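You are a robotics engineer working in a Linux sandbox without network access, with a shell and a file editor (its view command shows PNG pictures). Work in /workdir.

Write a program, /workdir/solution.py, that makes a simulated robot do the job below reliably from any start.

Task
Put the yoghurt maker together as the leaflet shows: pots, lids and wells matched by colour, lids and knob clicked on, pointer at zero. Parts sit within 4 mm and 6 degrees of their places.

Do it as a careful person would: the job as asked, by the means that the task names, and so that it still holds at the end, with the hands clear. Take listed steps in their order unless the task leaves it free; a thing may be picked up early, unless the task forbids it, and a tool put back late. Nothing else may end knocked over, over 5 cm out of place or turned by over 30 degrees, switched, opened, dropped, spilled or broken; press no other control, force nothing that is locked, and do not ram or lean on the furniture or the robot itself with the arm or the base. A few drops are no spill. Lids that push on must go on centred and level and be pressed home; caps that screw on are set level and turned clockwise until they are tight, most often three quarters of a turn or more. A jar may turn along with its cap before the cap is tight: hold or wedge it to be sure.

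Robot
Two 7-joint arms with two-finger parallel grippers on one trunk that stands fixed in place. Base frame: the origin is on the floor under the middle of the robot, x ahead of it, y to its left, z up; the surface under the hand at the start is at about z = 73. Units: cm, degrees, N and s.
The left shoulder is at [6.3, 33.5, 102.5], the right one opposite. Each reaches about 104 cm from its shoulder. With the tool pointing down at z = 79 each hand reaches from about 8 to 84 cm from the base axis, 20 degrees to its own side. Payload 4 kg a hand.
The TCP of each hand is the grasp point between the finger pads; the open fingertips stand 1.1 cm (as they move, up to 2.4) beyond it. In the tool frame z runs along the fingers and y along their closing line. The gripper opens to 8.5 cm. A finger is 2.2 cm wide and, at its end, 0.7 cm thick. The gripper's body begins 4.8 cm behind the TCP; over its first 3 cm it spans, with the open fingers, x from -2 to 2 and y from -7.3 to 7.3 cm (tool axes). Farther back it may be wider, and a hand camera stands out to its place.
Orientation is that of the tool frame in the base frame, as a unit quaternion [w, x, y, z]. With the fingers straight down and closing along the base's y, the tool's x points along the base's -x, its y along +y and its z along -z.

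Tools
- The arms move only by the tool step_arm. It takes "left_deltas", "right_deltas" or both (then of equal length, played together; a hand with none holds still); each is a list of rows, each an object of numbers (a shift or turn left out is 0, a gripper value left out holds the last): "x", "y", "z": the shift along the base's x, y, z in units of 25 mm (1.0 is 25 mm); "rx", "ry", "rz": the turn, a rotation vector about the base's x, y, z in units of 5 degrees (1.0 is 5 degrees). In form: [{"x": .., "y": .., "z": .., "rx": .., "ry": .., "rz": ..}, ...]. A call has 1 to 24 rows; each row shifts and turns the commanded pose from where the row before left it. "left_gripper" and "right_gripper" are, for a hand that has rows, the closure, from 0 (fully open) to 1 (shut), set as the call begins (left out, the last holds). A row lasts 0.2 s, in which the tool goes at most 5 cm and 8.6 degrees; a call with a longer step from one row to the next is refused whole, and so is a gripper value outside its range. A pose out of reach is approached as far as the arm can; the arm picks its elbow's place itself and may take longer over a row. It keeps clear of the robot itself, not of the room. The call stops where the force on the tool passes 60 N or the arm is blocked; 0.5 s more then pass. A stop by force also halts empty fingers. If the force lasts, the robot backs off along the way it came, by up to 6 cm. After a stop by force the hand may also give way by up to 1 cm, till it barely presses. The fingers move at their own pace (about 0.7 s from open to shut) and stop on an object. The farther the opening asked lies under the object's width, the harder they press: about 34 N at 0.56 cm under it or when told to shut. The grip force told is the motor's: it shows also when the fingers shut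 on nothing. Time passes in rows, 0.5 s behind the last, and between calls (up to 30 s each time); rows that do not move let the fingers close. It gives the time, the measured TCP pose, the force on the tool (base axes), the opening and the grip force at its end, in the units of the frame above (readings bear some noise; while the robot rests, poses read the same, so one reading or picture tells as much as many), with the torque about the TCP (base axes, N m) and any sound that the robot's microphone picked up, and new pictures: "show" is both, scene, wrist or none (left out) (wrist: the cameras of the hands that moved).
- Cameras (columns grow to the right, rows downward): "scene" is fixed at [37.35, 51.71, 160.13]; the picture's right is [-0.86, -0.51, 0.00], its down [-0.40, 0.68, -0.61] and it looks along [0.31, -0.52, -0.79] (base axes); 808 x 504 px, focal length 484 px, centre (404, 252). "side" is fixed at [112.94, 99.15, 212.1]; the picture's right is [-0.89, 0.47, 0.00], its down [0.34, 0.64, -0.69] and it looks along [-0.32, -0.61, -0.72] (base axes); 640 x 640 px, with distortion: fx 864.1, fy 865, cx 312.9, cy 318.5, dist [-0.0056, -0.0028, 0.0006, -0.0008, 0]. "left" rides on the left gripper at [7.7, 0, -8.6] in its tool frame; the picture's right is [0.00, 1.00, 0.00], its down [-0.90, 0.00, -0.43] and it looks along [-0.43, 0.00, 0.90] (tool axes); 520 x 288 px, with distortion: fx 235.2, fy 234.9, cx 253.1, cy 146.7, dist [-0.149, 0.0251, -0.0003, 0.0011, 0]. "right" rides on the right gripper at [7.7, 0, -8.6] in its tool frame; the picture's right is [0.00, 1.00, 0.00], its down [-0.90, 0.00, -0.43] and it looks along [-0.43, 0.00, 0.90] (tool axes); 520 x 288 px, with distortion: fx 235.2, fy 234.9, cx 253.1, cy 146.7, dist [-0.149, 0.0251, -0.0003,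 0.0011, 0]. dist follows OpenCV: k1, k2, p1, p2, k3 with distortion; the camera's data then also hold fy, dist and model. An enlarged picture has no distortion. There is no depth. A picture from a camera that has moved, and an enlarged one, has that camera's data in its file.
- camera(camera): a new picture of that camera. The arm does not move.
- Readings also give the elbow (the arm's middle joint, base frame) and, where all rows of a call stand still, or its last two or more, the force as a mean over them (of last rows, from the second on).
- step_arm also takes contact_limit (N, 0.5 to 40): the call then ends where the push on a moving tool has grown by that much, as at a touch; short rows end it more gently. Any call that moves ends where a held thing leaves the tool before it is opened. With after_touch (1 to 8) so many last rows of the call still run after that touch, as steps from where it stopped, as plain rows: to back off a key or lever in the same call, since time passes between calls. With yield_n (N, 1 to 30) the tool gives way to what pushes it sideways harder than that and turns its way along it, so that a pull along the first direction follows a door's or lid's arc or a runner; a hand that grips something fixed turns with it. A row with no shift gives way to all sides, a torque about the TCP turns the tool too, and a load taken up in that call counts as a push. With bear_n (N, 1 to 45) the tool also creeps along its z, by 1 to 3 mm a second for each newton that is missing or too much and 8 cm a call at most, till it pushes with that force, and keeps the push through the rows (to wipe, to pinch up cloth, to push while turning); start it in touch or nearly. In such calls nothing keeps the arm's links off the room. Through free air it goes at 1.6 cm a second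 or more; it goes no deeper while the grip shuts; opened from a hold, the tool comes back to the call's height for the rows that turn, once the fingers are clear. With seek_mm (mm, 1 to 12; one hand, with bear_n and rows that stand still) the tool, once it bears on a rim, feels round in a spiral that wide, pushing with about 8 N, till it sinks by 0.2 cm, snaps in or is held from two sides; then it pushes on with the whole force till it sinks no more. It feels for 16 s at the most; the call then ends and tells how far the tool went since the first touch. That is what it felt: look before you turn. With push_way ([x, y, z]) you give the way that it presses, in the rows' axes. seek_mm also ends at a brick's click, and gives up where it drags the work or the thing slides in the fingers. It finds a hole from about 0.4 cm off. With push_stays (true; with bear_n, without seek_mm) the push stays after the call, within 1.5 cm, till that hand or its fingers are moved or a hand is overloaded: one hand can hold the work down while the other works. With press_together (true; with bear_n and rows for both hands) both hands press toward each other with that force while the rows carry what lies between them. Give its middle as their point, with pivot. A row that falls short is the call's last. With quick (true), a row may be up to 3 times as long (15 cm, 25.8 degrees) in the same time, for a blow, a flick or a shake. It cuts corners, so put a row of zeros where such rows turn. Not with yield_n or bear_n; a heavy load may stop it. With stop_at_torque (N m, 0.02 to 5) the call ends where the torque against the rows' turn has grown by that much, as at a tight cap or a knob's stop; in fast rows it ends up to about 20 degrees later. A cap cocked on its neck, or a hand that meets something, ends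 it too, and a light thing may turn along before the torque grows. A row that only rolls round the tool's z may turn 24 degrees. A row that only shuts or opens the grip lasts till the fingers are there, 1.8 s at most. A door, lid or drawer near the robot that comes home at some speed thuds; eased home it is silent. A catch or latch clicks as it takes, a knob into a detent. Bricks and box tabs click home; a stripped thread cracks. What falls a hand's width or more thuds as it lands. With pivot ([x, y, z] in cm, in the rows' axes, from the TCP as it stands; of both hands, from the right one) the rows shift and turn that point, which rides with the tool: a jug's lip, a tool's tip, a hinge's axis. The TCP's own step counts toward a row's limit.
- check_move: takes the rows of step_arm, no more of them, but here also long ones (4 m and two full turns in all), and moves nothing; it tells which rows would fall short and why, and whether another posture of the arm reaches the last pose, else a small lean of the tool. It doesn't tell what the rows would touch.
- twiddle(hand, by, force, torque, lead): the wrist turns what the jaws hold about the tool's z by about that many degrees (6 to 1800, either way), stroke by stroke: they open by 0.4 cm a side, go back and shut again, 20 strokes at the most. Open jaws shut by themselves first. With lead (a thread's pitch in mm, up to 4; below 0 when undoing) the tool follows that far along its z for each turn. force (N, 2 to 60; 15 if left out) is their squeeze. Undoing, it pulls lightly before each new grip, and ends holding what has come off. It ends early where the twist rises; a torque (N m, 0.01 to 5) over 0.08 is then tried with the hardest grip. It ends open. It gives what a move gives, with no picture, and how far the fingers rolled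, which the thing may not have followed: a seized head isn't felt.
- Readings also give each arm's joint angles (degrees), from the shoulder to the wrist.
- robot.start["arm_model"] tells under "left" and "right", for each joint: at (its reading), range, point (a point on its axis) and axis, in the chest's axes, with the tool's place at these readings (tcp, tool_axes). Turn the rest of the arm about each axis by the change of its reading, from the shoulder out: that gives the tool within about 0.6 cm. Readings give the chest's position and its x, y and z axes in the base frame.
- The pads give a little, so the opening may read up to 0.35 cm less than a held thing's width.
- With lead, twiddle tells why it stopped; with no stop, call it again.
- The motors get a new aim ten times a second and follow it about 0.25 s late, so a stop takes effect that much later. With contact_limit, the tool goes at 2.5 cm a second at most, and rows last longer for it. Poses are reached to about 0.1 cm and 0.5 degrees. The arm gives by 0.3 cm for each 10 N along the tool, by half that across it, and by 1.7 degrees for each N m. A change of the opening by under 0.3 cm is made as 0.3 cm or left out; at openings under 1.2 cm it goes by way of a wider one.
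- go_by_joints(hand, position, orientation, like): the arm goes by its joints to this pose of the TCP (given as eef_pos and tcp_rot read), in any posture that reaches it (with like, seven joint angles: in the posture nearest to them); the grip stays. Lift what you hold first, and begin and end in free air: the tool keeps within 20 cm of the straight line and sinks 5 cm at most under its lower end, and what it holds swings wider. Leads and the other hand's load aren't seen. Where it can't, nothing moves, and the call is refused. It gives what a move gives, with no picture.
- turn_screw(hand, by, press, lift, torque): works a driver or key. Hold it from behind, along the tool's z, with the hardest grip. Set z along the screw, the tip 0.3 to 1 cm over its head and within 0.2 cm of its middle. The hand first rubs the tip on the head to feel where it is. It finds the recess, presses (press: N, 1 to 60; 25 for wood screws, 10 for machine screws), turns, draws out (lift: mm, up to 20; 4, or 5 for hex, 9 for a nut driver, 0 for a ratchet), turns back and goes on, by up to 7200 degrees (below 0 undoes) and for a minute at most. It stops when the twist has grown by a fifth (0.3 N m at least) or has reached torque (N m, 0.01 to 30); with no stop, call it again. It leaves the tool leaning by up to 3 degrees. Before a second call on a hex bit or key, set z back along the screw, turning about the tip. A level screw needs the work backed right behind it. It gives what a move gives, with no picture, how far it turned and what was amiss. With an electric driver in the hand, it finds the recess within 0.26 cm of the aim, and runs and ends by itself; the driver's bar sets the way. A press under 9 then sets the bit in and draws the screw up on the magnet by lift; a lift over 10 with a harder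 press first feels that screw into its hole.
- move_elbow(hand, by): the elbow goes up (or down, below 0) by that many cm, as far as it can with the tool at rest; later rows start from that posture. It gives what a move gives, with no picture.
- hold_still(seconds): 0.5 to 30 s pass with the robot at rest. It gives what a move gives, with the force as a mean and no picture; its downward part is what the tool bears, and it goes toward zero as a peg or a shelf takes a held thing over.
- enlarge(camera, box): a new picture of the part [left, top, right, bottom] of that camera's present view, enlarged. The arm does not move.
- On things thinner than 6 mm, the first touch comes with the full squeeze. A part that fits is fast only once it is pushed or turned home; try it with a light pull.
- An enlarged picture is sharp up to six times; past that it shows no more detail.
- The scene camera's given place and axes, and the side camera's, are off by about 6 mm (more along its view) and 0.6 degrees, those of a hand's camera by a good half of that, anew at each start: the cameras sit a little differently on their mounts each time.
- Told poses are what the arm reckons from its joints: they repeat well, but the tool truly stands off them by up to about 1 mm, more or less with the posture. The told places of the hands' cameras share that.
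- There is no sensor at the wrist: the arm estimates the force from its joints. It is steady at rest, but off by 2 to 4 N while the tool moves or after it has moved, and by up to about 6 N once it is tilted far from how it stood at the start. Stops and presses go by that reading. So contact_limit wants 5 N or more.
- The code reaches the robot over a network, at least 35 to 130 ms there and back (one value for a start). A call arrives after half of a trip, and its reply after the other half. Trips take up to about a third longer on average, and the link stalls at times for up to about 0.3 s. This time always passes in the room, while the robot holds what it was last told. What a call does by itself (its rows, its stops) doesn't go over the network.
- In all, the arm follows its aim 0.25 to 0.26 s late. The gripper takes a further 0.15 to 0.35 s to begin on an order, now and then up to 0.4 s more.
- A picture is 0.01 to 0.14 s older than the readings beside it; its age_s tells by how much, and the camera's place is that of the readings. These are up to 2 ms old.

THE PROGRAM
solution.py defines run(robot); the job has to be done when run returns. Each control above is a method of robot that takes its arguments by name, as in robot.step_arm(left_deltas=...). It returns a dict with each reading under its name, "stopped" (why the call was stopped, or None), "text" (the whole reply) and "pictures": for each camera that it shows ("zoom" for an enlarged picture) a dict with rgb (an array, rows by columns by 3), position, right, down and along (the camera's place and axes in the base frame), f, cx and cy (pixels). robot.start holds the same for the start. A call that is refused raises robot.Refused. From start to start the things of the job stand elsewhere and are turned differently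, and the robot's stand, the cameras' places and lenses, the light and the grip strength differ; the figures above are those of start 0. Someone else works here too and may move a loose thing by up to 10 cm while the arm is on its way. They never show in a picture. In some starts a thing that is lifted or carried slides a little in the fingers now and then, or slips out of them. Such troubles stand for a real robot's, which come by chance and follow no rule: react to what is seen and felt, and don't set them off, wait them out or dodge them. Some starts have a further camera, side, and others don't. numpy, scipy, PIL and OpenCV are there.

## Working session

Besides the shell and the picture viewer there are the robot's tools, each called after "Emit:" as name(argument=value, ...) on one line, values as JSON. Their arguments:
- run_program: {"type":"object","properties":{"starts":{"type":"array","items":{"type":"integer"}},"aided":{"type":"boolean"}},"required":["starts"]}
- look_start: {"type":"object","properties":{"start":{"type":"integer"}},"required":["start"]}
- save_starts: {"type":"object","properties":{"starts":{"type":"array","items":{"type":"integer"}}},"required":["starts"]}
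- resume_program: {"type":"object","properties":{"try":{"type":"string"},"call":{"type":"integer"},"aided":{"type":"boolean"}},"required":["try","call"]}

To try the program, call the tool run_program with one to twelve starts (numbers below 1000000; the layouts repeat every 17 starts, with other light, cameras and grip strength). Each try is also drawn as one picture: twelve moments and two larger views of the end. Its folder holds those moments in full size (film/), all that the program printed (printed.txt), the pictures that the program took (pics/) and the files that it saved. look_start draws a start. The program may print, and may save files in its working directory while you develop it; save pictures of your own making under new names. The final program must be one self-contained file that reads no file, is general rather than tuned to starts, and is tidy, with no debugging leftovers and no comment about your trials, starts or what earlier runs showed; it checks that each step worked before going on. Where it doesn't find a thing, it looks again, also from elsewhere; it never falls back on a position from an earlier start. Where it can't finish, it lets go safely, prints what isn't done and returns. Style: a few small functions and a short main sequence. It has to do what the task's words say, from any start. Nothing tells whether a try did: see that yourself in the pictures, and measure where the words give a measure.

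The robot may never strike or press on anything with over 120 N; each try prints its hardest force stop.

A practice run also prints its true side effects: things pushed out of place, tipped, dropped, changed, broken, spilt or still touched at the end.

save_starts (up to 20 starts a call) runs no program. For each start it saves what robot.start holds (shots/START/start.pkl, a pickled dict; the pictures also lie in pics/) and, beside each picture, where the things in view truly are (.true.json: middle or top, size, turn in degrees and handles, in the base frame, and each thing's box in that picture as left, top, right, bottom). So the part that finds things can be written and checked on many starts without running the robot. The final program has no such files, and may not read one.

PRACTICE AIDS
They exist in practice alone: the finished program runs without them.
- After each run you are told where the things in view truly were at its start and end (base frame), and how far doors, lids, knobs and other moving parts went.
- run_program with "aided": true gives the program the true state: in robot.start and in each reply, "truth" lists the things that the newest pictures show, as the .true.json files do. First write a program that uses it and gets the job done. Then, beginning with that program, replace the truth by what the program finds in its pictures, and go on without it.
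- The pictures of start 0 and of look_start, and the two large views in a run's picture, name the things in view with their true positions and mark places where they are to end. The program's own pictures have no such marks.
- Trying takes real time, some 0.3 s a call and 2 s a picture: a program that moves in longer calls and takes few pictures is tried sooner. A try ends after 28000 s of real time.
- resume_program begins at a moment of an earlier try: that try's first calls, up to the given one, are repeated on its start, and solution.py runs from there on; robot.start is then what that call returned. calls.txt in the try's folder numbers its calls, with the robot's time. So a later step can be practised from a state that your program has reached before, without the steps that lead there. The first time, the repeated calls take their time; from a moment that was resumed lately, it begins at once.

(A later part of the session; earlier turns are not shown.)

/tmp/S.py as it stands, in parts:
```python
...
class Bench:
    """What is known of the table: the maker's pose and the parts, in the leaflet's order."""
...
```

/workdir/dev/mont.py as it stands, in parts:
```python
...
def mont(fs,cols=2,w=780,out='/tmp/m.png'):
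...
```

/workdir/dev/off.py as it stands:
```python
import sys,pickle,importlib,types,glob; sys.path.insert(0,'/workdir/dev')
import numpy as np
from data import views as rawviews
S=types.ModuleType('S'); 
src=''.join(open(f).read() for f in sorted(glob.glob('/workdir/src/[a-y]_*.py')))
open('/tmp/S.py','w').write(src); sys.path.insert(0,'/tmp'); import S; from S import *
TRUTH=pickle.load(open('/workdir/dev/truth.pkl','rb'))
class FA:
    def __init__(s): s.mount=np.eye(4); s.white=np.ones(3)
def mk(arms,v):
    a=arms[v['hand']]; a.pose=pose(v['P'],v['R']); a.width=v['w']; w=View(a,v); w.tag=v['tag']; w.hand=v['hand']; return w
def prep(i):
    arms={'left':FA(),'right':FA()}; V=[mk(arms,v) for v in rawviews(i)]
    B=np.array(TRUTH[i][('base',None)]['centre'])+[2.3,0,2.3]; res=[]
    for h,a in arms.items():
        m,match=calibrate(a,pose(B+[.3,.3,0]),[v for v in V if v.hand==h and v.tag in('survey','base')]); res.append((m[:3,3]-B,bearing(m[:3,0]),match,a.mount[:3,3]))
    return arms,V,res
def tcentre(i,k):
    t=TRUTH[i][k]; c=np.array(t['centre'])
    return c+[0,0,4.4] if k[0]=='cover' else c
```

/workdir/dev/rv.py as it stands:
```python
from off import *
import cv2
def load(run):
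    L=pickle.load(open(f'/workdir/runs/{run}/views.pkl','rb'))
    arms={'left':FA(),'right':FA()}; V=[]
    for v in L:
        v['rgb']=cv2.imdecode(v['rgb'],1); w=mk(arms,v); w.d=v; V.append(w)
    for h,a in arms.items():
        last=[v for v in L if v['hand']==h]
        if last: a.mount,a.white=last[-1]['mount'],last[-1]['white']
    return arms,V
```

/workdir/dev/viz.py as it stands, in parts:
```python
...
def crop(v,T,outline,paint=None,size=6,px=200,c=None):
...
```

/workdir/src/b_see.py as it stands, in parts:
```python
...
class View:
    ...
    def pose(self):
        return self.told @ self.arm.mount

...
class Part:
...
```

```bash
cd /workdir; cat runs/014_start3/log.txt | cut -c1-260
```

```text
[  4    13]        move_elbow right [-16.0, 14.0, -8.0, 91.0, 2.0, 75.0, 8.0]
[ 21    36]        move_elbow right [39.0, 32.0, 0.0, 96.0, -0.0, 33.0, 86.0]
[ 43    68]        move_elbow left [40.0, 29.0, 15.0, 100.0, -12.0, 39.0, -74.0]
[ 46    70] learn_maker  maker [53.44, 5.5, 79.0] yaw 0.01 mounts [[0.01, -0.04, 0.17], [0.0, -0.41, -0.65]] best 0.00 cpu 3.5
[ 46    70] survey  green pot ([60.4, -14.4, 78.1], 3); yellow pot ([50.5, -35.5, 78.2], 2); red pot ([60.3, -23.1, 78.1], 4); green lid ([36.7, -23.7, 75.3], 4); yellow lid ([39.5, -13.7, 75.2], 1); red lid ([44.3, 24.7, 75.2], 1); purple pot ([60.4, -34.3, 7
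[ 51   110]        move_elbow right [48.0, 28.0, 7.0, 108.0, 46.0, 39.0, -58.0]
[ 52   110] inspect green pot at [60.4, -14.5, 77.9] err [-0.09, -0.02, -0.02] tilt 0.0/0 seat  best 0.57 cpu 0.5
[ 52   110] plan green pot right direct lean [-0.0, 0.0] yaw 44 cpu 0.6
[ 59   124] pick green pot at [60.4, -14.5, 77.9] err [-0.09, -0.03, -0.02] tilt 0.0/0 w 5.29 best 0.52 cpu 0.1
[ 61   126] check_grip green pot prior at [57.4, -2.4, 89.9] err [-0.05, -0.05, -0.04] tilt 0.4/1 | new at [57.4, -2.4, 89.9] err [0.02, -0.01, 0.05] tilt 2.9/1 | d [0.08, -0.0, -0.09] 2.7 best 0.61 cpu 0.1
[ 64   133]       right {'contact_limit': 8} [57.3, -2.5, 82.16] w 5.29 F [0.0, 0.0, -1.0] [] stopped in row 9 (right hand): the force on the tool changed by as much as was asked; the commanded pose now l
[ 66   135] seat green pot [0.01, 0.02, 0.15] clicked False best 0.61 cpu 0.2
[ 71   141] inspect green pot at [57.5, -2.5, 80.5] err [0.07, -0.04, -0.05] tilt 0.0/0 seat [0.13, -0.04, -0.05] best 0.45 cpu 0.6
[ 75   147] inspect yellow pot at [50.5, -35.6, 77.9] err [-0.09, 0.01, 0.03] tilt 0.0/0 seat  best 0.62 cpu 0.3
[ 75   147] plan yellow pot right direct lean [0.0, 0.0] yaw 0 cpu 0.3
[ 82   160] pick yellow pot at [50.5, -35.6, 77.9] err [-0.05, -0.01, 0.03] tilt 0.0/0 w 5.2 best 0.50 cpu 0.1
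[ 84   162] check_grip yellow pot prior at [57.3, 5.5, 89.8] err [0.02, -0.06, 0.04] tilt 0.1/0 | new at [57.3, 5.5, 89.9] err [0.01, -0.08, 0.07] tilt 2.8/0 | d [-0.02, -0.0, -0.03] 2.7 best 0.68 cpu 0.2
[ 88   172]       right {'contact_limit': 8} [57.38, 5.65, 82.23] w 5.2 F [-1.0, -1.0, -2.0] [] stopped in row 9 (right hand): the force on the tool changed by as much as was asked; the commanded pose now l
[ 90   174] seat yellow pot [0.04, 0.11, 0.1] clicked False best 0.68 cpu 0.3
[ 95   184]        move_elbow left [55.0, 44.0, 21.0, 64.0, 8.0, 76.0, -13.0]
[ 96   184] inspect yellow pot at [57.3, 5.5, 80.3] err [-0.11, -0.09, -0.21] tilt 0.0/0 seat [-0.05, 0.01, -0.21] best 0.58 cpu 0.5
[ 98   188]        move_elbow left [11.0, 14.0, 30.0, 95.0, -7.0, 72.0, 21.0]
[103   195]        move_elbow right [43.0, 42.0, 27.0, 75.0, 6.0, 68.0, -14.0]
[104   195] inspect red pot at [60.4, -23.0, 77.9] err [-0.09, 0.02, 0.02] tilt 0.0/0 seat  best 0.64 cpu 0.2
[104   195] plan red pot right direct lean [10.0, -0.0] yaw 0 cpu 0.3
[105   196]        move_elbow left [11.0, 14.0, 30.0, 95.0, -7.0, 72.0, 21.0]
[113   210] pick red pot at [60.4, -23.1, 77.9] err [-0.07, -0.06, 0.02] tilt 0.0/0 w 5.13 best 0.45 cpu 0.1
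[115   213] check_grip red pot prior at [57.4, 13.5, 89.9] err [-0.0, -0.1, -0.02] tilt 0.4/0 | new at [57.4, 13.5, 89.8] err [0.0, -0.1, -0.09] tilt 3.7/0 | d [-0.01, 0.0, 0.06] 3.3 best 0.56 cpu 0.2
[119   222]       right {'contact_limit': 8} [57.39, 13.55, 82.28] w 5.13 F [-1.0, -0.0, -1.0] [] stopped in row 9 (right hand): the force on the tool changed by as much as was asked; the commanded pose now l
[121   225] seat red pot [0.04, 0.03, 0.05] clicked False best 0.56 cpu 0.2
[126   235]        move_elbow left [65.0, 24.0, 24.0, 111.0, 35.0, 36.0, -49.0]
[127   235] inspect red pot at [57.5, 13.4, 80.6] err [0.21, -0.11, 0.06] tilt 0.0/0 seat [0.17, -0.11, 0.06] best 0.51 cpu 0.4
[133   245] inspect green lid at [36.8, -23.8, 75.2] err [-0.08, 0.0, -0.03] tilt 0.0/0 seat  best 0.77 cpu 0.2
[133   245] plan green lid left direct lean [5.0, -9.0] yaw -60 cpu 0.4
[135   249]        move_elbow right [12.0, 14.0, 32.0, 95.0, -8.0, 73.0, 22.0]
[142   265] pick green lid at [36.8, -23.7, 75.2] err [-0.1, 0.1, -0.03] tilt 0.0/0 w 5.68 best 0.62 cpu 0.1
[144   267] check_grip green lid prior at [57.4, -2.5, 87.2] err [-0.12, 0.1, -0.09] tilt 0.5/1 | new at [57.5, -2.6, 87.0] err [-0.04, 0.02, -0.31] tilt 8.7/1 | d [0.07, -0.0, 0.24] 8.8 best 0.61 cpu 0.1
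[148   273]       left {'contact_limit': 8} [57.1, -2.25, 85.33] w 5.68 F [-2.0, 1.0, 0.0] [] stopped in row 10 (left hand): the force on the tool changed by as much as was asked; the commanded pose now l
[149   290]       left {'bear_n': 30} [56.98, -2.59, 85.36] w 5.68 F [4.0, 10.0, 8.0] ['the left tool went since the first touch: [-0.13, -0.35, 0.04]'] 
[150   299]       left {'bear_n': 30} [57.01, -2.02, 85.06] w 5.68 F [-2.0, -1.0, -0.0] ['the left tool went since the first touch: [0.06, 0.59, -0.33]', 'heard: snap'] stopped in row 4 (left hand): it sank and bears again, or is held from two sides; the comma
[152   302] seat green lid [0.06, -0.09, -0.34] clicked True best 0.61 cpu 0.2
[157   311]        move_elbow right [64.0, 38.0, 27.0, 74.0, 8.0, 66.0, -15.0]
[158   311] inspect green lid at [57.3, -2.5, 83.4] err [-0.05, -0.08, -0.05] tilt 0.0/0 seat [-0.09, 0.02, -0.05] best 0.71 cpu 0.2
[160   315]        move_elbow right [67.0, 21.0, 10.0, 119.0, 30.0, 46.0, -50.0]
[163   319]        move_elbow right [-30.0, 26.0, -23.0, 122.0, -35.0, 45.0, 66.0]
[164   319] inspect yellow lid at [39.4, -13.7, 75.2] err [-0.07, -0.03, -0.02] tilt 0.0/0 seat  best 0.86 cpu 0.2
[164   319] plan yellow lid left direct lean [-0.0, 0.0] yaw -60 cpu 0.4
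[173   338] pick yellow lid at [39.5, -13.7, 75.2] err [-0.04, 0.02, -0.02] tilt 0.0/0 w 5.68 best 0.73 cpu 0.1
[175   340] check_grip yellow lid prior at [57.4, 5.6, 87.3] err [-0.04, 0.06, -0.09] tilt 0.4/0 | new at [57.3, 5.6, 86.9] err [-0.07, 0.1, -0.48] tilt 17.6/0 | d [-0.04, 0.0, 0.39] 17.7 best 0.61 cpu 0.1
[180   347]       left {'contact_limit': 8} [57.11, 5.94, 86.03] w 5.68 F [-1.0, -3.0, 1.0] [] stopped in row 8 (left hand): the force on the tool changed by as much as was asked; the commanded pose now li
[181   365]       left {'bear_n': 30} [57.28, 5.64, 85.08] w 5.68 F [-0.0, 4.0, 8.0] ['the left tool went since the first touch: [0.19, -0.35, 0.06]'] 
[182   380]       left {'bear_n': 30} [57.04, 6.02, 84.87] w 5.68 F [0.0, 1.0, 1.0] ['the left tool went since the first touch: [-0.22, 0.37, -0.23]', 'heard: snap'] stopped in row 4 (left hand): it sank and bears again, or is held from two sides; the commande
[184   382] seat yellow lid [0.06, 0.01, -0.5] clicked True best 0.61 cpu 0.2
[189   389]        move_elbow left [-13.0, 27.0, -24.0, 101.0, -29.0, 42.0, 42.0]
[190   389] inspect yellow lid at [57.3, 5.6, 83.5] err [-0.08, -0.02, -0.05] tilt 0.0/0 seat [-0.01, 0.08, -0.05] best 0.69 cpu 0.2
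[194   395] inspect red lid at [44.3, 24.7, 75.1] err [-0.12, 0.01, -0.1] tilt 0.0/0 seat  best 0.65 cpu 0.2
[194   395] plan red lid left direct lean [-0.0, 0.0] yaw -45 cpu 0.4
[201   410] pick red lid at [44.3, 24.7, 75.1] err [-0.07, 0.01, -0.1] tilt 0.0/0 w 5.68 best 0.60 cpu 0.1
[203   412] check_grip red lid prior at [57.4, 13.5, 87.3] err [0.0, 0.01, -0.17] tilt 0.2/1 | new at [57.3, 13.6, 87.4] err [-0.06, 0.08, -0.08] tilt 0.6/1 | d [-0.1, 0.0, -0.09] 0.5 best 0.62 cpu 0.1
[206   417]       left {'contact_limit': 8} [57.38, 13.44, 85.71] w 5.68 F [-0.0, 1.0, 1.0] [] stopped in row 7 (left hand): the force on the tool changed by as much as was asked; the commanded pose now li
[207   420]       left {'bear_n': 30} [57.29, 13.55, 84.88] w 5.68 F [1.0, 0.0, 2.0] ['the left tool went since the first touch: [-0.11, 0.15, -0.84]', 'heard: snap'] stopped in row 4 (left hand): it sank and bears again, or is held from two sides; the command
[209   422] seat red lid [-0.05, 0.06, -0.04] clicked True best 0.62 cpu 0.1
[214   430]        move_elbow left [-26.0, 24.0, -28.0, 106.0, -30.0, 42.0, 44.0]
[215   430] inspect red lid at [57.3, 13.5, 83.4] err [0.01, -0.01, -0.08] tilt 0.0/0 seat [-0.03, -0.01, -0.08] best 0.70 cpu 0.2
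[220   438]        move_elbow right [46.0, 27.0, 29.0, 114.0, 34.0, 31.0, -51.0]
[221   438] inspect purple pot at [60.6, -34.8, 77.9] err [-0.06, 0.02, 0.02] tilt 0.0/0 seat  best 0.53 cpu 0.5
[221   438] plan purple pot right direct lean [0.0, 0.0] yaw 0 cpu 0.4
[228   451] pick purple pot at [60.6, -34.8, 77.9] err [-0.1, -0.02, 0.02] tilt 0.0/0 w 5.24 best 0.47 cpu 0.1
[230   454] check_grip purple pot prior at [49.5, -2.5, 89.9] err [-0.11, -0.13, 0.04] tilt 0.2/0 | new at [49.6, -2.5, 90.0] err [-0.04, -0.09, 0.05] tilt 2.7/0 | d [0.08, 0.0, -0.01] 2.6 best 0.66 cpu 0.1
[233   461]       right {'contact_limit': 8} [49.55, -2.46, 82.21] w 5.24 F [-0.0, -1.0, -3.0] [] stopped in row 9 (right hand): the force on the tool changed by as much as was asked; the commanded pose now l
[235   464] seat purple pot [-0.01, 0.04, 0.08] clicked False best 0.66 cpu 0.2
[240   469] inspect purple pot at [49.6, -2.5, 80.3] err [-0.02, -0.13, -0.15] tilt 0.0/0 seat [0.04, -0.03, -0.15] best 0.56 cpu 0.5
[244   475] inspect orange pot at [51.4, -23.0, 77.9] err [-0.09, -0.02, 0.01] tilt 0.0/0 seat  best 0.69 cpu 0.2
[244   475] plan orange pot right direct lean [0.0, 0.0] yaw 45 cpu 0.6
[251   489] pick orange pot at [51.4, -23.0, 77.9] err [-0.1, -0.03, 0.01] tilt 0.0/0 w 5.29 best 0.58 cpu 0.1
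[253   491] check_grip orange pot prior at [49.5, 5.5, 89.9] err [-0.11, -0.06, -0.04] tilt 0.1/0 | new at [49.5, 5.6, 89.9] err [-0.08, -0.03, -0.04] tilt 2.8/0 | d [0.05, -0.0, -0.0] 2.9 best 0.66 cpu 0.1
[257   499]       right {'contact_limit': 8} [49.58, 5.54, 82.19] w 5.29 F [-1.0, -0.0, -2.0] [] stopped in row 9 (right hand): the force on the tool changed by as much as was asked; the commanded pose now l
[259   502] seat orange pot [-0.01, -0.01, 0.08] clicked False best 0.66 cpu 0.2
[264   510] inspect orange pot at [49.5, 5.7, 80.3] err [-0.14, 0.21, -0.16] tilt 0.0/0 seat [-0.08, 0.21, -0.16] best 0.48 cpu 0.5
[266   514]        move_elbow left [15.0, 15.0, 36.0, 94.0, -9.0, 74.0, 23.0]
[271   520] inspect blue pot at [51.4, -14.5, 77.9] err [-0.09, 0.0, 0.01] tilt 0.0/0 seat  best 0.56 cpu 0.5
[271   520] plan blue pot left direct lean [7.0, -7.0] yaw -45 cpu 0.6
[273   525]        move_elbow right [16.0, 15.0, 37.0, 95.0, -9.0, 73.0, 23.0]
[280   539] pick blue pot at [51.5, -14.4, 77.9] err [-0.02, 0.05, 0.01] tilt 0.0/0 w 5.29 best 0.37 cpu 0.1
[282   541] check_grip blue pot prior at [49.5, 13.5, 89.9] err [0.03, 0.03, 0.02] tilt 0.3/0 | new at [49.5, 13.5, 89.9] err [0.03, 0.03, 0.02] tilt 0.3/0 | d [0.0, 0.0, 0.0] 0.0 best 0.29 cpu 0.1
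[284   547]       left {'contact_limit': 8} [49.5, 13.53, 82.21] w 5.29 F [-1.0, 1.0, -2.0] [] stopped in row 9 (left hand): the force on the tool changed by as much as was asked; the commanded pose now li
[286   550] seat blue pot [-0.0, -0.01, 0.04] clicked False best 0.29 cpu 0.2
[287   551]        move_elbow right [16.0, 15.0, 37.0, 95.0, -9.0, 73.0, 23.0]
[292   558]        move_elbow left [90.0, 19.0, 44.0, 122.0, 32.0, 33.0, -50.0]
[293   558] inspect blue pot at [49.3, 13.4, 80.5] err [-0.26, 0.01, 0.01] tilt 0.0/0 seat [-0.19, -0.09, 0.01] best 0.53 cpu 0.5
[295   562]        move_elbow left [21.0, 16.0, 44.0, 95.0, -11.0, 74.0, 25.0]
[299   568]        move_elbow right [62.0, 24.0, 26.0, 123.0, 26.0, 49.0, -56.0]
[300   568] inspect purple lid at [39.0, -33.4, 75.1] err [-0.07, -0.05, -0.06] tilt 0.0/0 seat  best 0.76 cpu 0.2
[300   568] plan purple lid right direct lean [-10.0, 0.0] yaw -1 cpu 0.5
[301   571]        move_elbow left [-1.0, 14.0, 14.0, 94.0, -3.0, 73.0, 16.0]
[308   584] pick purple lid at [39.0, -33.4, 75.1] err [-0.12, -0.04, -0.06] tilt 0.0/0 w 5.68 best 0.76 cpu 0.1
[310   587] check_grip purple lid prior at [49.6, -2.5, 87.2] err [-0.04, -0.07, -0.09] tilt 0.1/0 | new at [49.6, -2.4, 87.4] err [0.04, 0.01, 0.12] tilt 2.6/0 | d [0.08, 0.0, -0.22] 2.5 best 0.67 cpu 0.1
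[313   592]       right {'contact_limit': 8} [49.59, -2.48, 85.39] w 5.68 F [-1.0, 0.0, 1.0] [] stopped in row 8 (right hand): the force on the tool changed by as much as was asked; the commanded pose now l
[314   609]       right {'bear_n': 30} [49.22, -2.98, 85.5] w 5.68 F [5.0, 8.0, 9.0] ['the right tool went since the first touch: [-0.38, -0.51, 0.12]'] 
[315   626]       right {'bear_n': 30} [49.61, -2.85, 85.46] w 5.68 F [-5.0, 8.0, 9.0] ['the right tool went since the first touch: [0.4, 0.16, -0.03]'] 
[316   642]       right {'bear_n': 30} [49.87, -2.47, 85.33] w 5.68 F [-12.0, 1.0, 10.0] ['the right tool went since the first touch: [0.26, 0.36, -0.14]'] 
[318   646] seat purple lid [0.29, 0.02, 0.21] clicked False best 0.67 cpu 0.3
[323   651] inspect purple lid at [49.6, -2.5, 83.6] err [-0.1, -0.04, -0.1] tilt 0.0/0 seat [0.06, -0.03, 0.1] best 0.69 cpu 0.3
[326   657]       right {'contact_limit': 8} [49.67, -2.56, 86.75] w 0.0 F [-0.0, -0.0, 1.0] [] stopped in row 7 (right hand): the force on the tool changed by as much as was asked; the commanded pose now l
[327   659]       right {'bear_n': 40} [49.69, -2.54, 86.57] w 0.0 F [-10.0, -6.0, 41.0] ['heard: snap'] 
[328   660] press_home purple lid [0.06, -0.03, 0.1] clicked True best 0.00 cpu 0.1
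[334   667] inspect purple lid at [49.6, -2.5, 83.4] err [-0.1, -0.07, -0.05] tilt 0.0/0 seat [0.06, 0.03, -0.05] best 0.70 cpu 0.3
[336   671]        move_elbow right [16.0, 15.0, 37.0, 95.0, -9.0, 73.0, 23.0]
[340   677]        move_elbow left [32.0, 44.0, 10.0, 73.0, 17.0, 68.0, -22.0]
[341   677] inspect orange lid at [62.2, 24.7, 75.1] err [-0.04, 0.05, -0.11] tilt 0.0/0 seat  best 0.80 cpu 0.3
[341   677] plan orange lid left direct lean [-0.0, 0.0] yaw 45 cpu 0.5
[342   679]        move_elbow right [16.0, 15.0, 37.0, 95.0, -9.0, 73.0, 23.0]
[351   695] pick orange lid at [62.1, 24.6, 75.1] err [-0.11, -0.07, -0.11] tilt 0.0/0 w 5.68 best 0.77 cpu 0.1
[353   698] check_grip orange lid prior at [49.4, 5.5, 87.3] err [-0.17, 0.11, -0.12] tilt 0.1/0 | new at [49.5, 5.4, 86.9] err [-0.08, 0.02, -0.47] tilt 16.0/0 | d [0.13, 0.0, 0.35] 16.1 best 0.60 cpu 0.1
[357   704]       left {'contact_limit': 8} [49.16, 5.93, 85.45] w 5.68 F [-1.0, 0.0, 2.0] [] stopped in row 8 (left hand): the force on the tool changed by as much as was asked; the commanded pose now li
[358   712]       left {'bear_n': 30} [49.32, 5.74, 84.89] w 5.68 F [0.0, 1.0, 1.0] ['the left tool went since the first touch: [0.15, -0.17, -0.57]', 'heard: snap'] stopped in row 4 (left hand): it sank and bears again, or is held from two sides; the commande
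[360   714] seat orange lid [0.19, -0.17, -0.49] clicked True best 0.60 cpu 0.2
[361   715]        move_elbow right [16.0, 15.0, 37.0, 95.0, -9.0, 73.0, 23.0]
[366   723]        move_elbow left [-20.0, 21.0, -30.0, 112.0, -32.0, 41.0, 48.0]
[367   723] inspect orange lid at [49.6, 5.5, 83.5] err [-0.06, 0.05, -0.05] tilt 0.0/0 seat [0.1, -0.05, -0.05] best 0.72 cpu 0.2
[368   724]        move_elbow right [16.0, 15.0, 37.0, 95.0, -9.0, 73.0, 23.0]
[372   731]        move_elbow left [-41.0, 33.0, -24.0, 109.0, -31.0, 45.0, 54.0]
[373   731] inspect blue lid at [53.2, 24.7, 75.1] err [-0.06, 0.01, -0.07] tilt 0.0/0 seat  best 0.79 cpu 0.3
[373   731] plan blue lid left direct lean [0.0, 0.0] yaw 60 cpu 0.6
[374   732]        move_elbow right [16.0, 15.0, 37.0, 95.0, -9.0, 73.0, 23.0]
[381   748] pick blue lid at [53.2, 24.6, 75.1] err [-0.08, -0.08, -0.07] tilt 0.0/0 w 5.68 best 0.80 cpu 0.1
[383   751] check_grip blue lid prior at [49.5, 13.6, 87.3] err [-0.16, 0.16, -0.14] tilt 0.1/0 | new at [49.6, 13.5, 87.3] err [-0.12, 0.13, -0.13] tilt 0.9/0 | d [0.05, 0.0, -0.01] 0.8 best 0.69 cpu 0.1
[385   755]       left {'contact_limit': 8} [49.54, 13.47, 85.1] w 5.68 F [-1.0, -1.0, 3.0] [] stopped in row 9 (left hand): the force on the tool changed by as much as was asked; the commanded pose now li
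[386   772]       left {'bear_n': 30} [49.47, 13.9, 85.14] w 5.68 F [1.0, -6.0, 8.0] ['the left tool went since the first touch: [-0.08, 0.43, 0.05]'] 
[387   789]       left {'bear_n': 30} [48.9, 14.03, 85.23] w 5.68 F [7.0, -6.0, 11.0] ['the left tool went since the first touch: [-0.57, 0.15, 0.1]'] 
[388   801]       left {'bear_n': 30} [49.5, 13.62, 84.83] w 5.68 F [-0.0, 1.0, 0.0] ['the left tool went since the first touch: [0.62, -0.44, -0.41]', 'heard: snap'] stopped in row 4 (left hand): it sank and bears again, or is held from two sides; the command
[390   803] seat blue lid [-0.04, 0.16, -0.2] clicked True best 0.69 cpu 0.3
[391   804]        move_elbow right [16.0, 15.0, 37.0, 95.0, -9.0, 73.0, 23.0]
[396   812]        move_elbow left [-12.0, 14.0, -4.0, 118.0, -45.0, 48.0, 63.0]
[397   812] inspect blue lid at [49.6, 13.5, 83.4] err [-0.07, 0.01, -0.09] tilt 0.0/0 seat [0.09, 0.01, -0.09] best 0.72 cpu 0.2
[398   813]        move_elbow right [16.0, 15.0, 37.0, 95.0, -9.0, 73.0, 23.0]
[402   818] inspect knob at [34.5, 10.4, 75.3] err [-0.04, 0.04, -0.13] tilt 0.0/0 yawerr 0.2 seat  best 0.54 cpu 0.3
[402   818] plan knob right direct lean [0.0, 0.0] yaw 14 cpu 0.4
[404   823]        move_elbow left [14.0, 15.0, 35.0, 94.0, -9.0, 74.0, 23.0]
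[412   840] pick knob at [34.4, 10.3, 75.3] err [-0.11, -0.07, -0.13] tilt 0.0/0 yawerr 0.2 w 2.99 best 0.61 cpu 0.1
[414   841] check_grip knob prior at [42.0, -1.9, 87.5] err [-0.13, -0.04, -0.14] tilt 0.3/0 yawerr -0.3 | new at [42.5, -1.8, 88.1] err [0.42, 0.08, 0.52] tilt 151.9/0 yawerr 1.0 | d [0.56, 0.0, -0.66] 151.9 best 0.67 cpu 0.1
[414   841] seat knob RAISED Setback('the hand finds no room to put it') best 0.67
[414   841] PRINT knob: the hand finds no room to put it; looking again
[414   841] set_aside knob RAISED Setback('the hand finds no room to put it') best 0.00
[414   841] set_aside knob RAISED Setback('the hand finds no room to put it') best 0.00
[414   841] set_aside knob RAISED Setback('the hand finds no room to put it') best 0.00
[415   846]       right {'contact_limit': 8} [41.87, -2.04, 80.43] w 2.99 F [-2.0, -0.0, 1.0] [] stopped in row 20 (right hand): the force on the tool changed by as much as was asked; the commanded pose now 
[418   850]        move_elbow left [14.0, 15.0, 35.0, 94.0, -9.0, 74.0, 23.0]
[433   867]        move_elbow right [16.0, 15.0, 37.0, 95.0, -9.0, 73.0, 23.0]
[435   868]        move_elbow left [14.0, 15.0, 35.0, 94.0, -9.0, 74.0, 23.0]
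[438   871]        move_elbow left [13.0, 19.0, 30.0, 92.0, -21.0, 48.0, 22.0]
[441   875]        move_elbow left [28.0, 20.0, 15.0, 89.0, 2.0, 47.0, -18.0]
[448   881] survey  knob ([41.8, -2.0, 78.3], 3); cover ([45.8, 11.1, 82.9], 2) best 0.68 cpu 7.1
[453   897]        move_elbow right [76.0, 22.0, 10.0, 113.0, 35.0, 45.0, -51.0]
[454   897] inspect knob at [41.8, -2.1, 78.1] err [-0.06, -0.06, -0.12] tilt 0.0/0 yawerr -0.5 seat [-0.1, -0.05, -0.07] best 0.65 cpu 0.5
[454   897] PRINT knob: the fingers find no room around it; looking again
[469   914]        move_elbow right [16.0, 15.0, 37.0, 95.0, -9.0, 73.0, 23.0]
[482   926] survey  knob ([41.8, -2.1, 78.3], 2); cover None best 0.67 cpu 4.7
[487   940]        move_elbow right [70.0, 32.0, 11.0, 91.0, 18.0, 64.0, -27.0]
[488   940] inspect knob at [41.8, -2.1, 78.1] err [-0.08, -0.09, -0.1] tilt 0.0/0 yawerr -0.5 seat [-0.12, -0.08, -0.05] best 0.70 cpu 0.3
[488   940] plan knob left direct lean [-0.0, 0.0] yaw 0 cpu 0.5
[490   944]        move_elbow right [14.0, 15.0, 34.0, 95.0, -8.0, 73.0, 22.0]
[498   959] pick knob at [41.9, -2.0, 78.1] err [-0.03, -0.03, -0.1] tilt 0.0/0 yawerr -0.5 w 2.97 best 0.56 cpu 0.1
[500   960] check_grip knob prior at [42.0, -2.1, 87.4] err [-0.04, 0.03, -0.11] tilt 0.2/0 yawerr 0.4 | new at [42.6, -2.2, 88.1] err [0.58, -0.07, 0.64] tilt 150.1/0 yawerr -0.9 | d [0.64, 0.0, -0.75] 150.0 best 0.64 cpu 0.1
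[500   960] seat knob RAISED Setback('the hand finds no room to put it') best 0.64
[500   960] PRINT knob: the hand finds no room to put it; looking again
[500   960] set_aside knob RAISED Setback('the hand finds no room to put it') best 0.00
[500   960] set_aside knob RAISED Setback('the hand finds no room to put it') best 0.00
[500   960] set_aside knob RAISED Setback('the hand finds no room to put it') best 0.00
[501   966]       left {'contact_limit': 8} [41.89, -2.03, 80.54] w 2.97 F [-0.0, 2.0, 1.0] [] stopped in row 20 (left hand): the force on the tool changed by as much as was asked; the commanded pose now l
[507   974]        move_elbow right [16.0, 17.0, 35.0, 90.0, -10.0, 76.0, 12.0]
[510   977]        move_elbow right [12.0, 21.0, 30.0, 90.0, -22.0, 49.0, 17.0]
[513   980]        move_elbow right [28.0, 22.0, 17.0, 87.0, -1.0, 48.0, -22.0]
[534  1000] survey  knob ([41.8, -2.0, 78.3], 3); cover ([95.2, 53.9, 86.4], 2) best 0.67 cpu 5.7
[536  1008]        move_elbow left [13.0, 14.0, 33.0, 95.0, -9.0, 73.0, 22.0]
[540  1014]        move_elbow right [93.0, 23.0, 33.0, 114.0, 23.0, 41.0, -39.0]
[541  1014] inspect knob at [41.8, -2.0, 78.1] err [-0.09, -0.01, -0.12] tilt 0.0/0 yawerr 0.4 seat [-0.13, -0.0, -0.07] best 0.68 cpu 0.3
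[542  1016]        move_elbow left [13.0, 15.0, 33.0, 95.0, -9.0, 73.0, 22.0]
[544  1020]        move_elbow right [55.0, 32.0, 22.0, 96.0, -14.0, 55.0, -59.0]
[546  1026]       right {'contact_limit': 8} [41.81, -1.98, 81.48] w 0.0 F [-0.0, -2.0, 1.0] [] stopped in row 17 (right hand): the force on the tool changed by as much as was asked; the commanded pose now 
[547  1028]       right {'bear_n': 40} [41.83, -2.02, 81.36] w 0.0 F [-8.0, -9.0, 41.0] ['heard: snap'] 
[548  1029] press_home knob [-0.13, -0.0, -0.07] clicked True best 0.00 cpu 0.1
[549  1030]        move_elbow left [13.0, 15.0, 33.0, 95.0, -9.0, 73.0, 22.0]
[555  1040]        move_elbow right [86.0, 32.0, 22.0, 100.0, 24.0, 57.0, -40.0]
[556  1040] inspect knob at [41.8, -2.0, 78.0] err [-0.09, -0.04, -0.14] tilt 0.0/0 yawerr 0.3 seat [-0.13, -0.04, -0.19] best 0.68 cpu 0.4
[558  1045]        move_elbow right [6.0, 14.0, 24.0, 95.0, -6.0, 73.0, 19.0]
[560  1053]        move_elbow left [28.0, 42.0, 45.0, 96.0, -8.0, 0.0, -11.0]
[563  1058]        move_elbow left [-38.0, 51.0, -3.0, 52.0, -48.0, 59.0, 43.0]
[564  1058] inspect cover RAISED Setback('it is not where it was') best 0.02
[564  1058] PRINT cover: it is not where it was; looking again
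[580  1076]        move_elbow right [11.0, 14.0, 31.0, 94.0, -8.0, 73.0, 21.0]
[593  1088] survey  cover ([95.8, 51.8, 87.6], 1) best 0.36 cpu 3.4
[594  1092]        move_elbow right [11.0, 14.0, 31.0, 94.0, -8.0, 73.0, 21.0]
[596  1099]        move_elbow left [10.0, 35.0, 11.0, 94.0, 89.0, 19.0, -96.0]
[599  1106]        move_elbow left [-38.0, 51.0, -7.0, 50.0, -44.0, 58.0, 40.0]
[600  1106] inspect cover RAISED Setback('it is not where it was') best 0.02
[600  1106] PRINT cover: it is not where it was; looking again
[616  1123]        move_elbow right [15.0, 15.0, 36.0, 95.0, -9.0, 73.0, 22.0]
[629  1134] survey  cover ([45.9, 11.1, 83.3], 2) best 0.34 cpu 4.3
[630  1140]        move_elbow right [15.0, 15.0, 36.0, 95.0, -9.0, 73.0, 22.0]
[634  1145] inspect cover at [44.5, 10.1, 83.9] err [-9.78, -38.24, 4.2] tilt 0.0/0 yawerr -2.0 seat  best 0.33 cpu 0.4
[634  1145] plan cover left direct lean [0.0, 0.0] yaw 0 cpu 0.6
[635  1147]        move_elbow right [15.0, 15.0, 36.0, 95.0, -9.0, 73.0, 22.0]
[639  1153] pick cover RAISED Setback('it has moved') best 0.22
[639  1153] PRINT cover: it has moved; looking again
[643  1159]        move_elbow right [22.0, 17.0, 36.0, 91.0, -10.0, 76.0, 14.0]
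[646  1162]        move_elbow right [18.0, 20.0, 32.0, 92.0, -19.0, 47.0, 18.0]
[649  1165]        move_elbow right [36.0, 23.0, 22.0, 86.0, -2.0, 49.0, -18.0]
[658  1174]        move_elbow right [11.0, 14.0, 30.0, 95.0, -8.0, 73.0, 21.0]
[670  1186] survey  cover None best 0.36 cpu 6.9
[670  1186] inspect cover RAISED Setback('it is not in sight') best 0.00
[670  1186] PRINT cover: it is not in sight; looking again
[672  1195]        move_elbow left [12.0, 15.0, 32.0, 94.0, -8.0, 74.0, 22.0]
[675  1198]        move_elbow right [19.0, 16.0, 31.0, 90.0, -8.0, 76.0, -6.0]
[680  1204]        move_elbow right [32.0, 24.0, 16.0, 84.0, 2.0, 50.0, -39.0]
[695  1220]        move_elbow left [25.0, 22.0, 7.0, 86.0, 7.0, 49.0, -16.0]
[702  1226] survey  cover None best 0.36 cpu 1.6
[702  1226] inspect cover RAISED Setback('it is not in sight') best 0.00
[702  1226] PRINT cover: it is not in sight; looking again
[730  1256] survey  cover ([87.4, 36.9, 83.2], 1) best 0.38 cpu 3.2
[734  1263] inspect cover RAISED Setback('it is not where it was') best 0.18
[734  1263] PRINT cover: it is not where it was; looking again
[750  1282]        move_elbow right [14.0, 14.0, 34.0, 95.0, -8.0, 73.0, 22.0]
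[763  1295] survey  cover ([22.8, 27.6, 87.3], 3) best 0.39 cpu 3.4
[764  1299]        move_elbow right [14.0, 14.0, 34.0, 95.0, -8.0, 73.0, 22.0]
[768  1304] inspect cover RAISED Setback('it is not where it was') best 0.23
[768  1304] PRINT cover: it is not where it was; looking again
[772  1309]        move_elbow right [17.0, 20.0, 33.0, 86.0, -11.0, 78.0, 10.0]
[775  1312]        move_elbow right [15.0, 23.0, 31.0, 87.0, -22.0, 50.0, 16.0]
[778  1315]        move_elbow right [33.0, 25.0, 22.0, 82.0, -4.0, 50.0, -20.0]
[799  1335] survey  cover None best 0.31 cpu 3.3
[799  1335] inspect cover RAISED Setback('it is not in sight') best 0.00
[799  1335] PRINT cover: it is not in sight; looking again
[801  1341]        move_elbow left [12.0, 15.0, 33.0, 95.0, -8.0, 73.0, 22.0]
[816  1356]        move_elbow right [12.0, 14.0, 32.0, 95.0, -8.0, 73.0, 22.0]
[819  1359]        move_elbow left [13.0, 20.0, 31.0, 85.0, -10.0, 78.0, 21.0]
[824  1364]        move_elbow left [26.0, 25.0, 15.0, 82.0, -1.0, 50.0, -11.0]
[831  1371] survey  cover None best 0.31 cpu 4.0
[831  1371] inspect cover RAISED Setback('it is not in sight') best 0.00
[831  1371] PRINT cover: it is not in sight; looking again
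[835  1380]        move_elbow right [1.0, 17.0, 12.0, 87.0, -3.0, 76.0, -10.0]
[860  1403] survey  cover None best 0.33 cpu 2.8
[860  1403] inspect cover RAISED Setback('it is not in sight') best 0.00
[860  1403] PRINT cover: it is not in sight; looking again
[884  1430]        move_elbow left [47.0, 37.0, 22.0, 61.0, -0.0, 62.0, -32.0]
[889  1434] survey  cover None best 0.33 cpu 2.7
[889  1434] inspect cover RAISED Setback('it is not in sight') best 0.00
[889  1434] PRINT cover: it is not in sight; looking again
[905  1454]        move_elbow right [11.0, 14.0, 30.0, 94.0, -7.0, 73.0, 21.0]
[918  1465] survey  cover None best 0.35 cpu 3.6
[918  1465] inspect cover RAISED Setback('it is not in sight') best 0.00
[918  1465] PRINT cover: it is not in sight; looking again
[920  1472] PRINT Not done: cover
```

View /workdir/runs/014_start3/film.png

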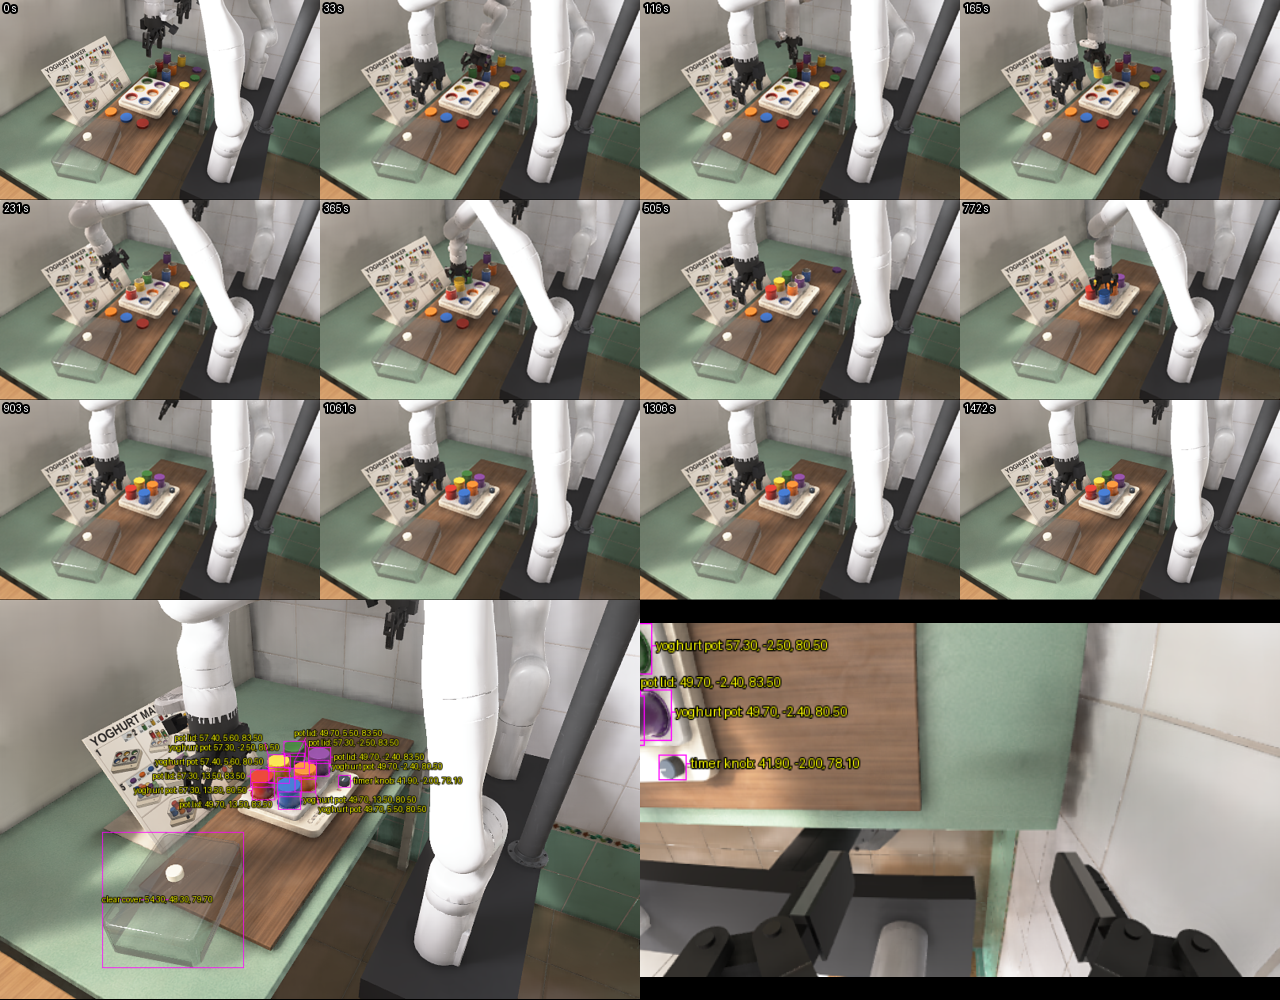

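```bash
cd /workdir; cat > /tmp/a.py <<'EOF'
import sys; sys.path.insert(0,'/workdir/dev')
from rv import *; from mont import mont; from viz import crop
arms,V=load('014_start3')
B=Bench.__new__(Bench)
ims=[]
for v in V:
    if v.d['tag'][0]=='check_grip':
        name=v.d['tag'][1]; kind=name.split()[-1]; paint=name.split()[0] if ' ' in name else 'slate'
        part=Part(kind,paint,(0,0,0)); T=pose(v.d['P'],v.d['R'])@v.d['held']
        ims.append(crop(v,T,part.outline,size=part.radius+1.5,px=300))
mont(ims,5,300)
mont([v.picture['rgb'] for v in V[:20] if v.d['target'] is None],3,520,'/tmp/m2.png')
EOF
OMP_NUM_THREADS=1 python /tmp/a.py
```

```text
(no output)
```

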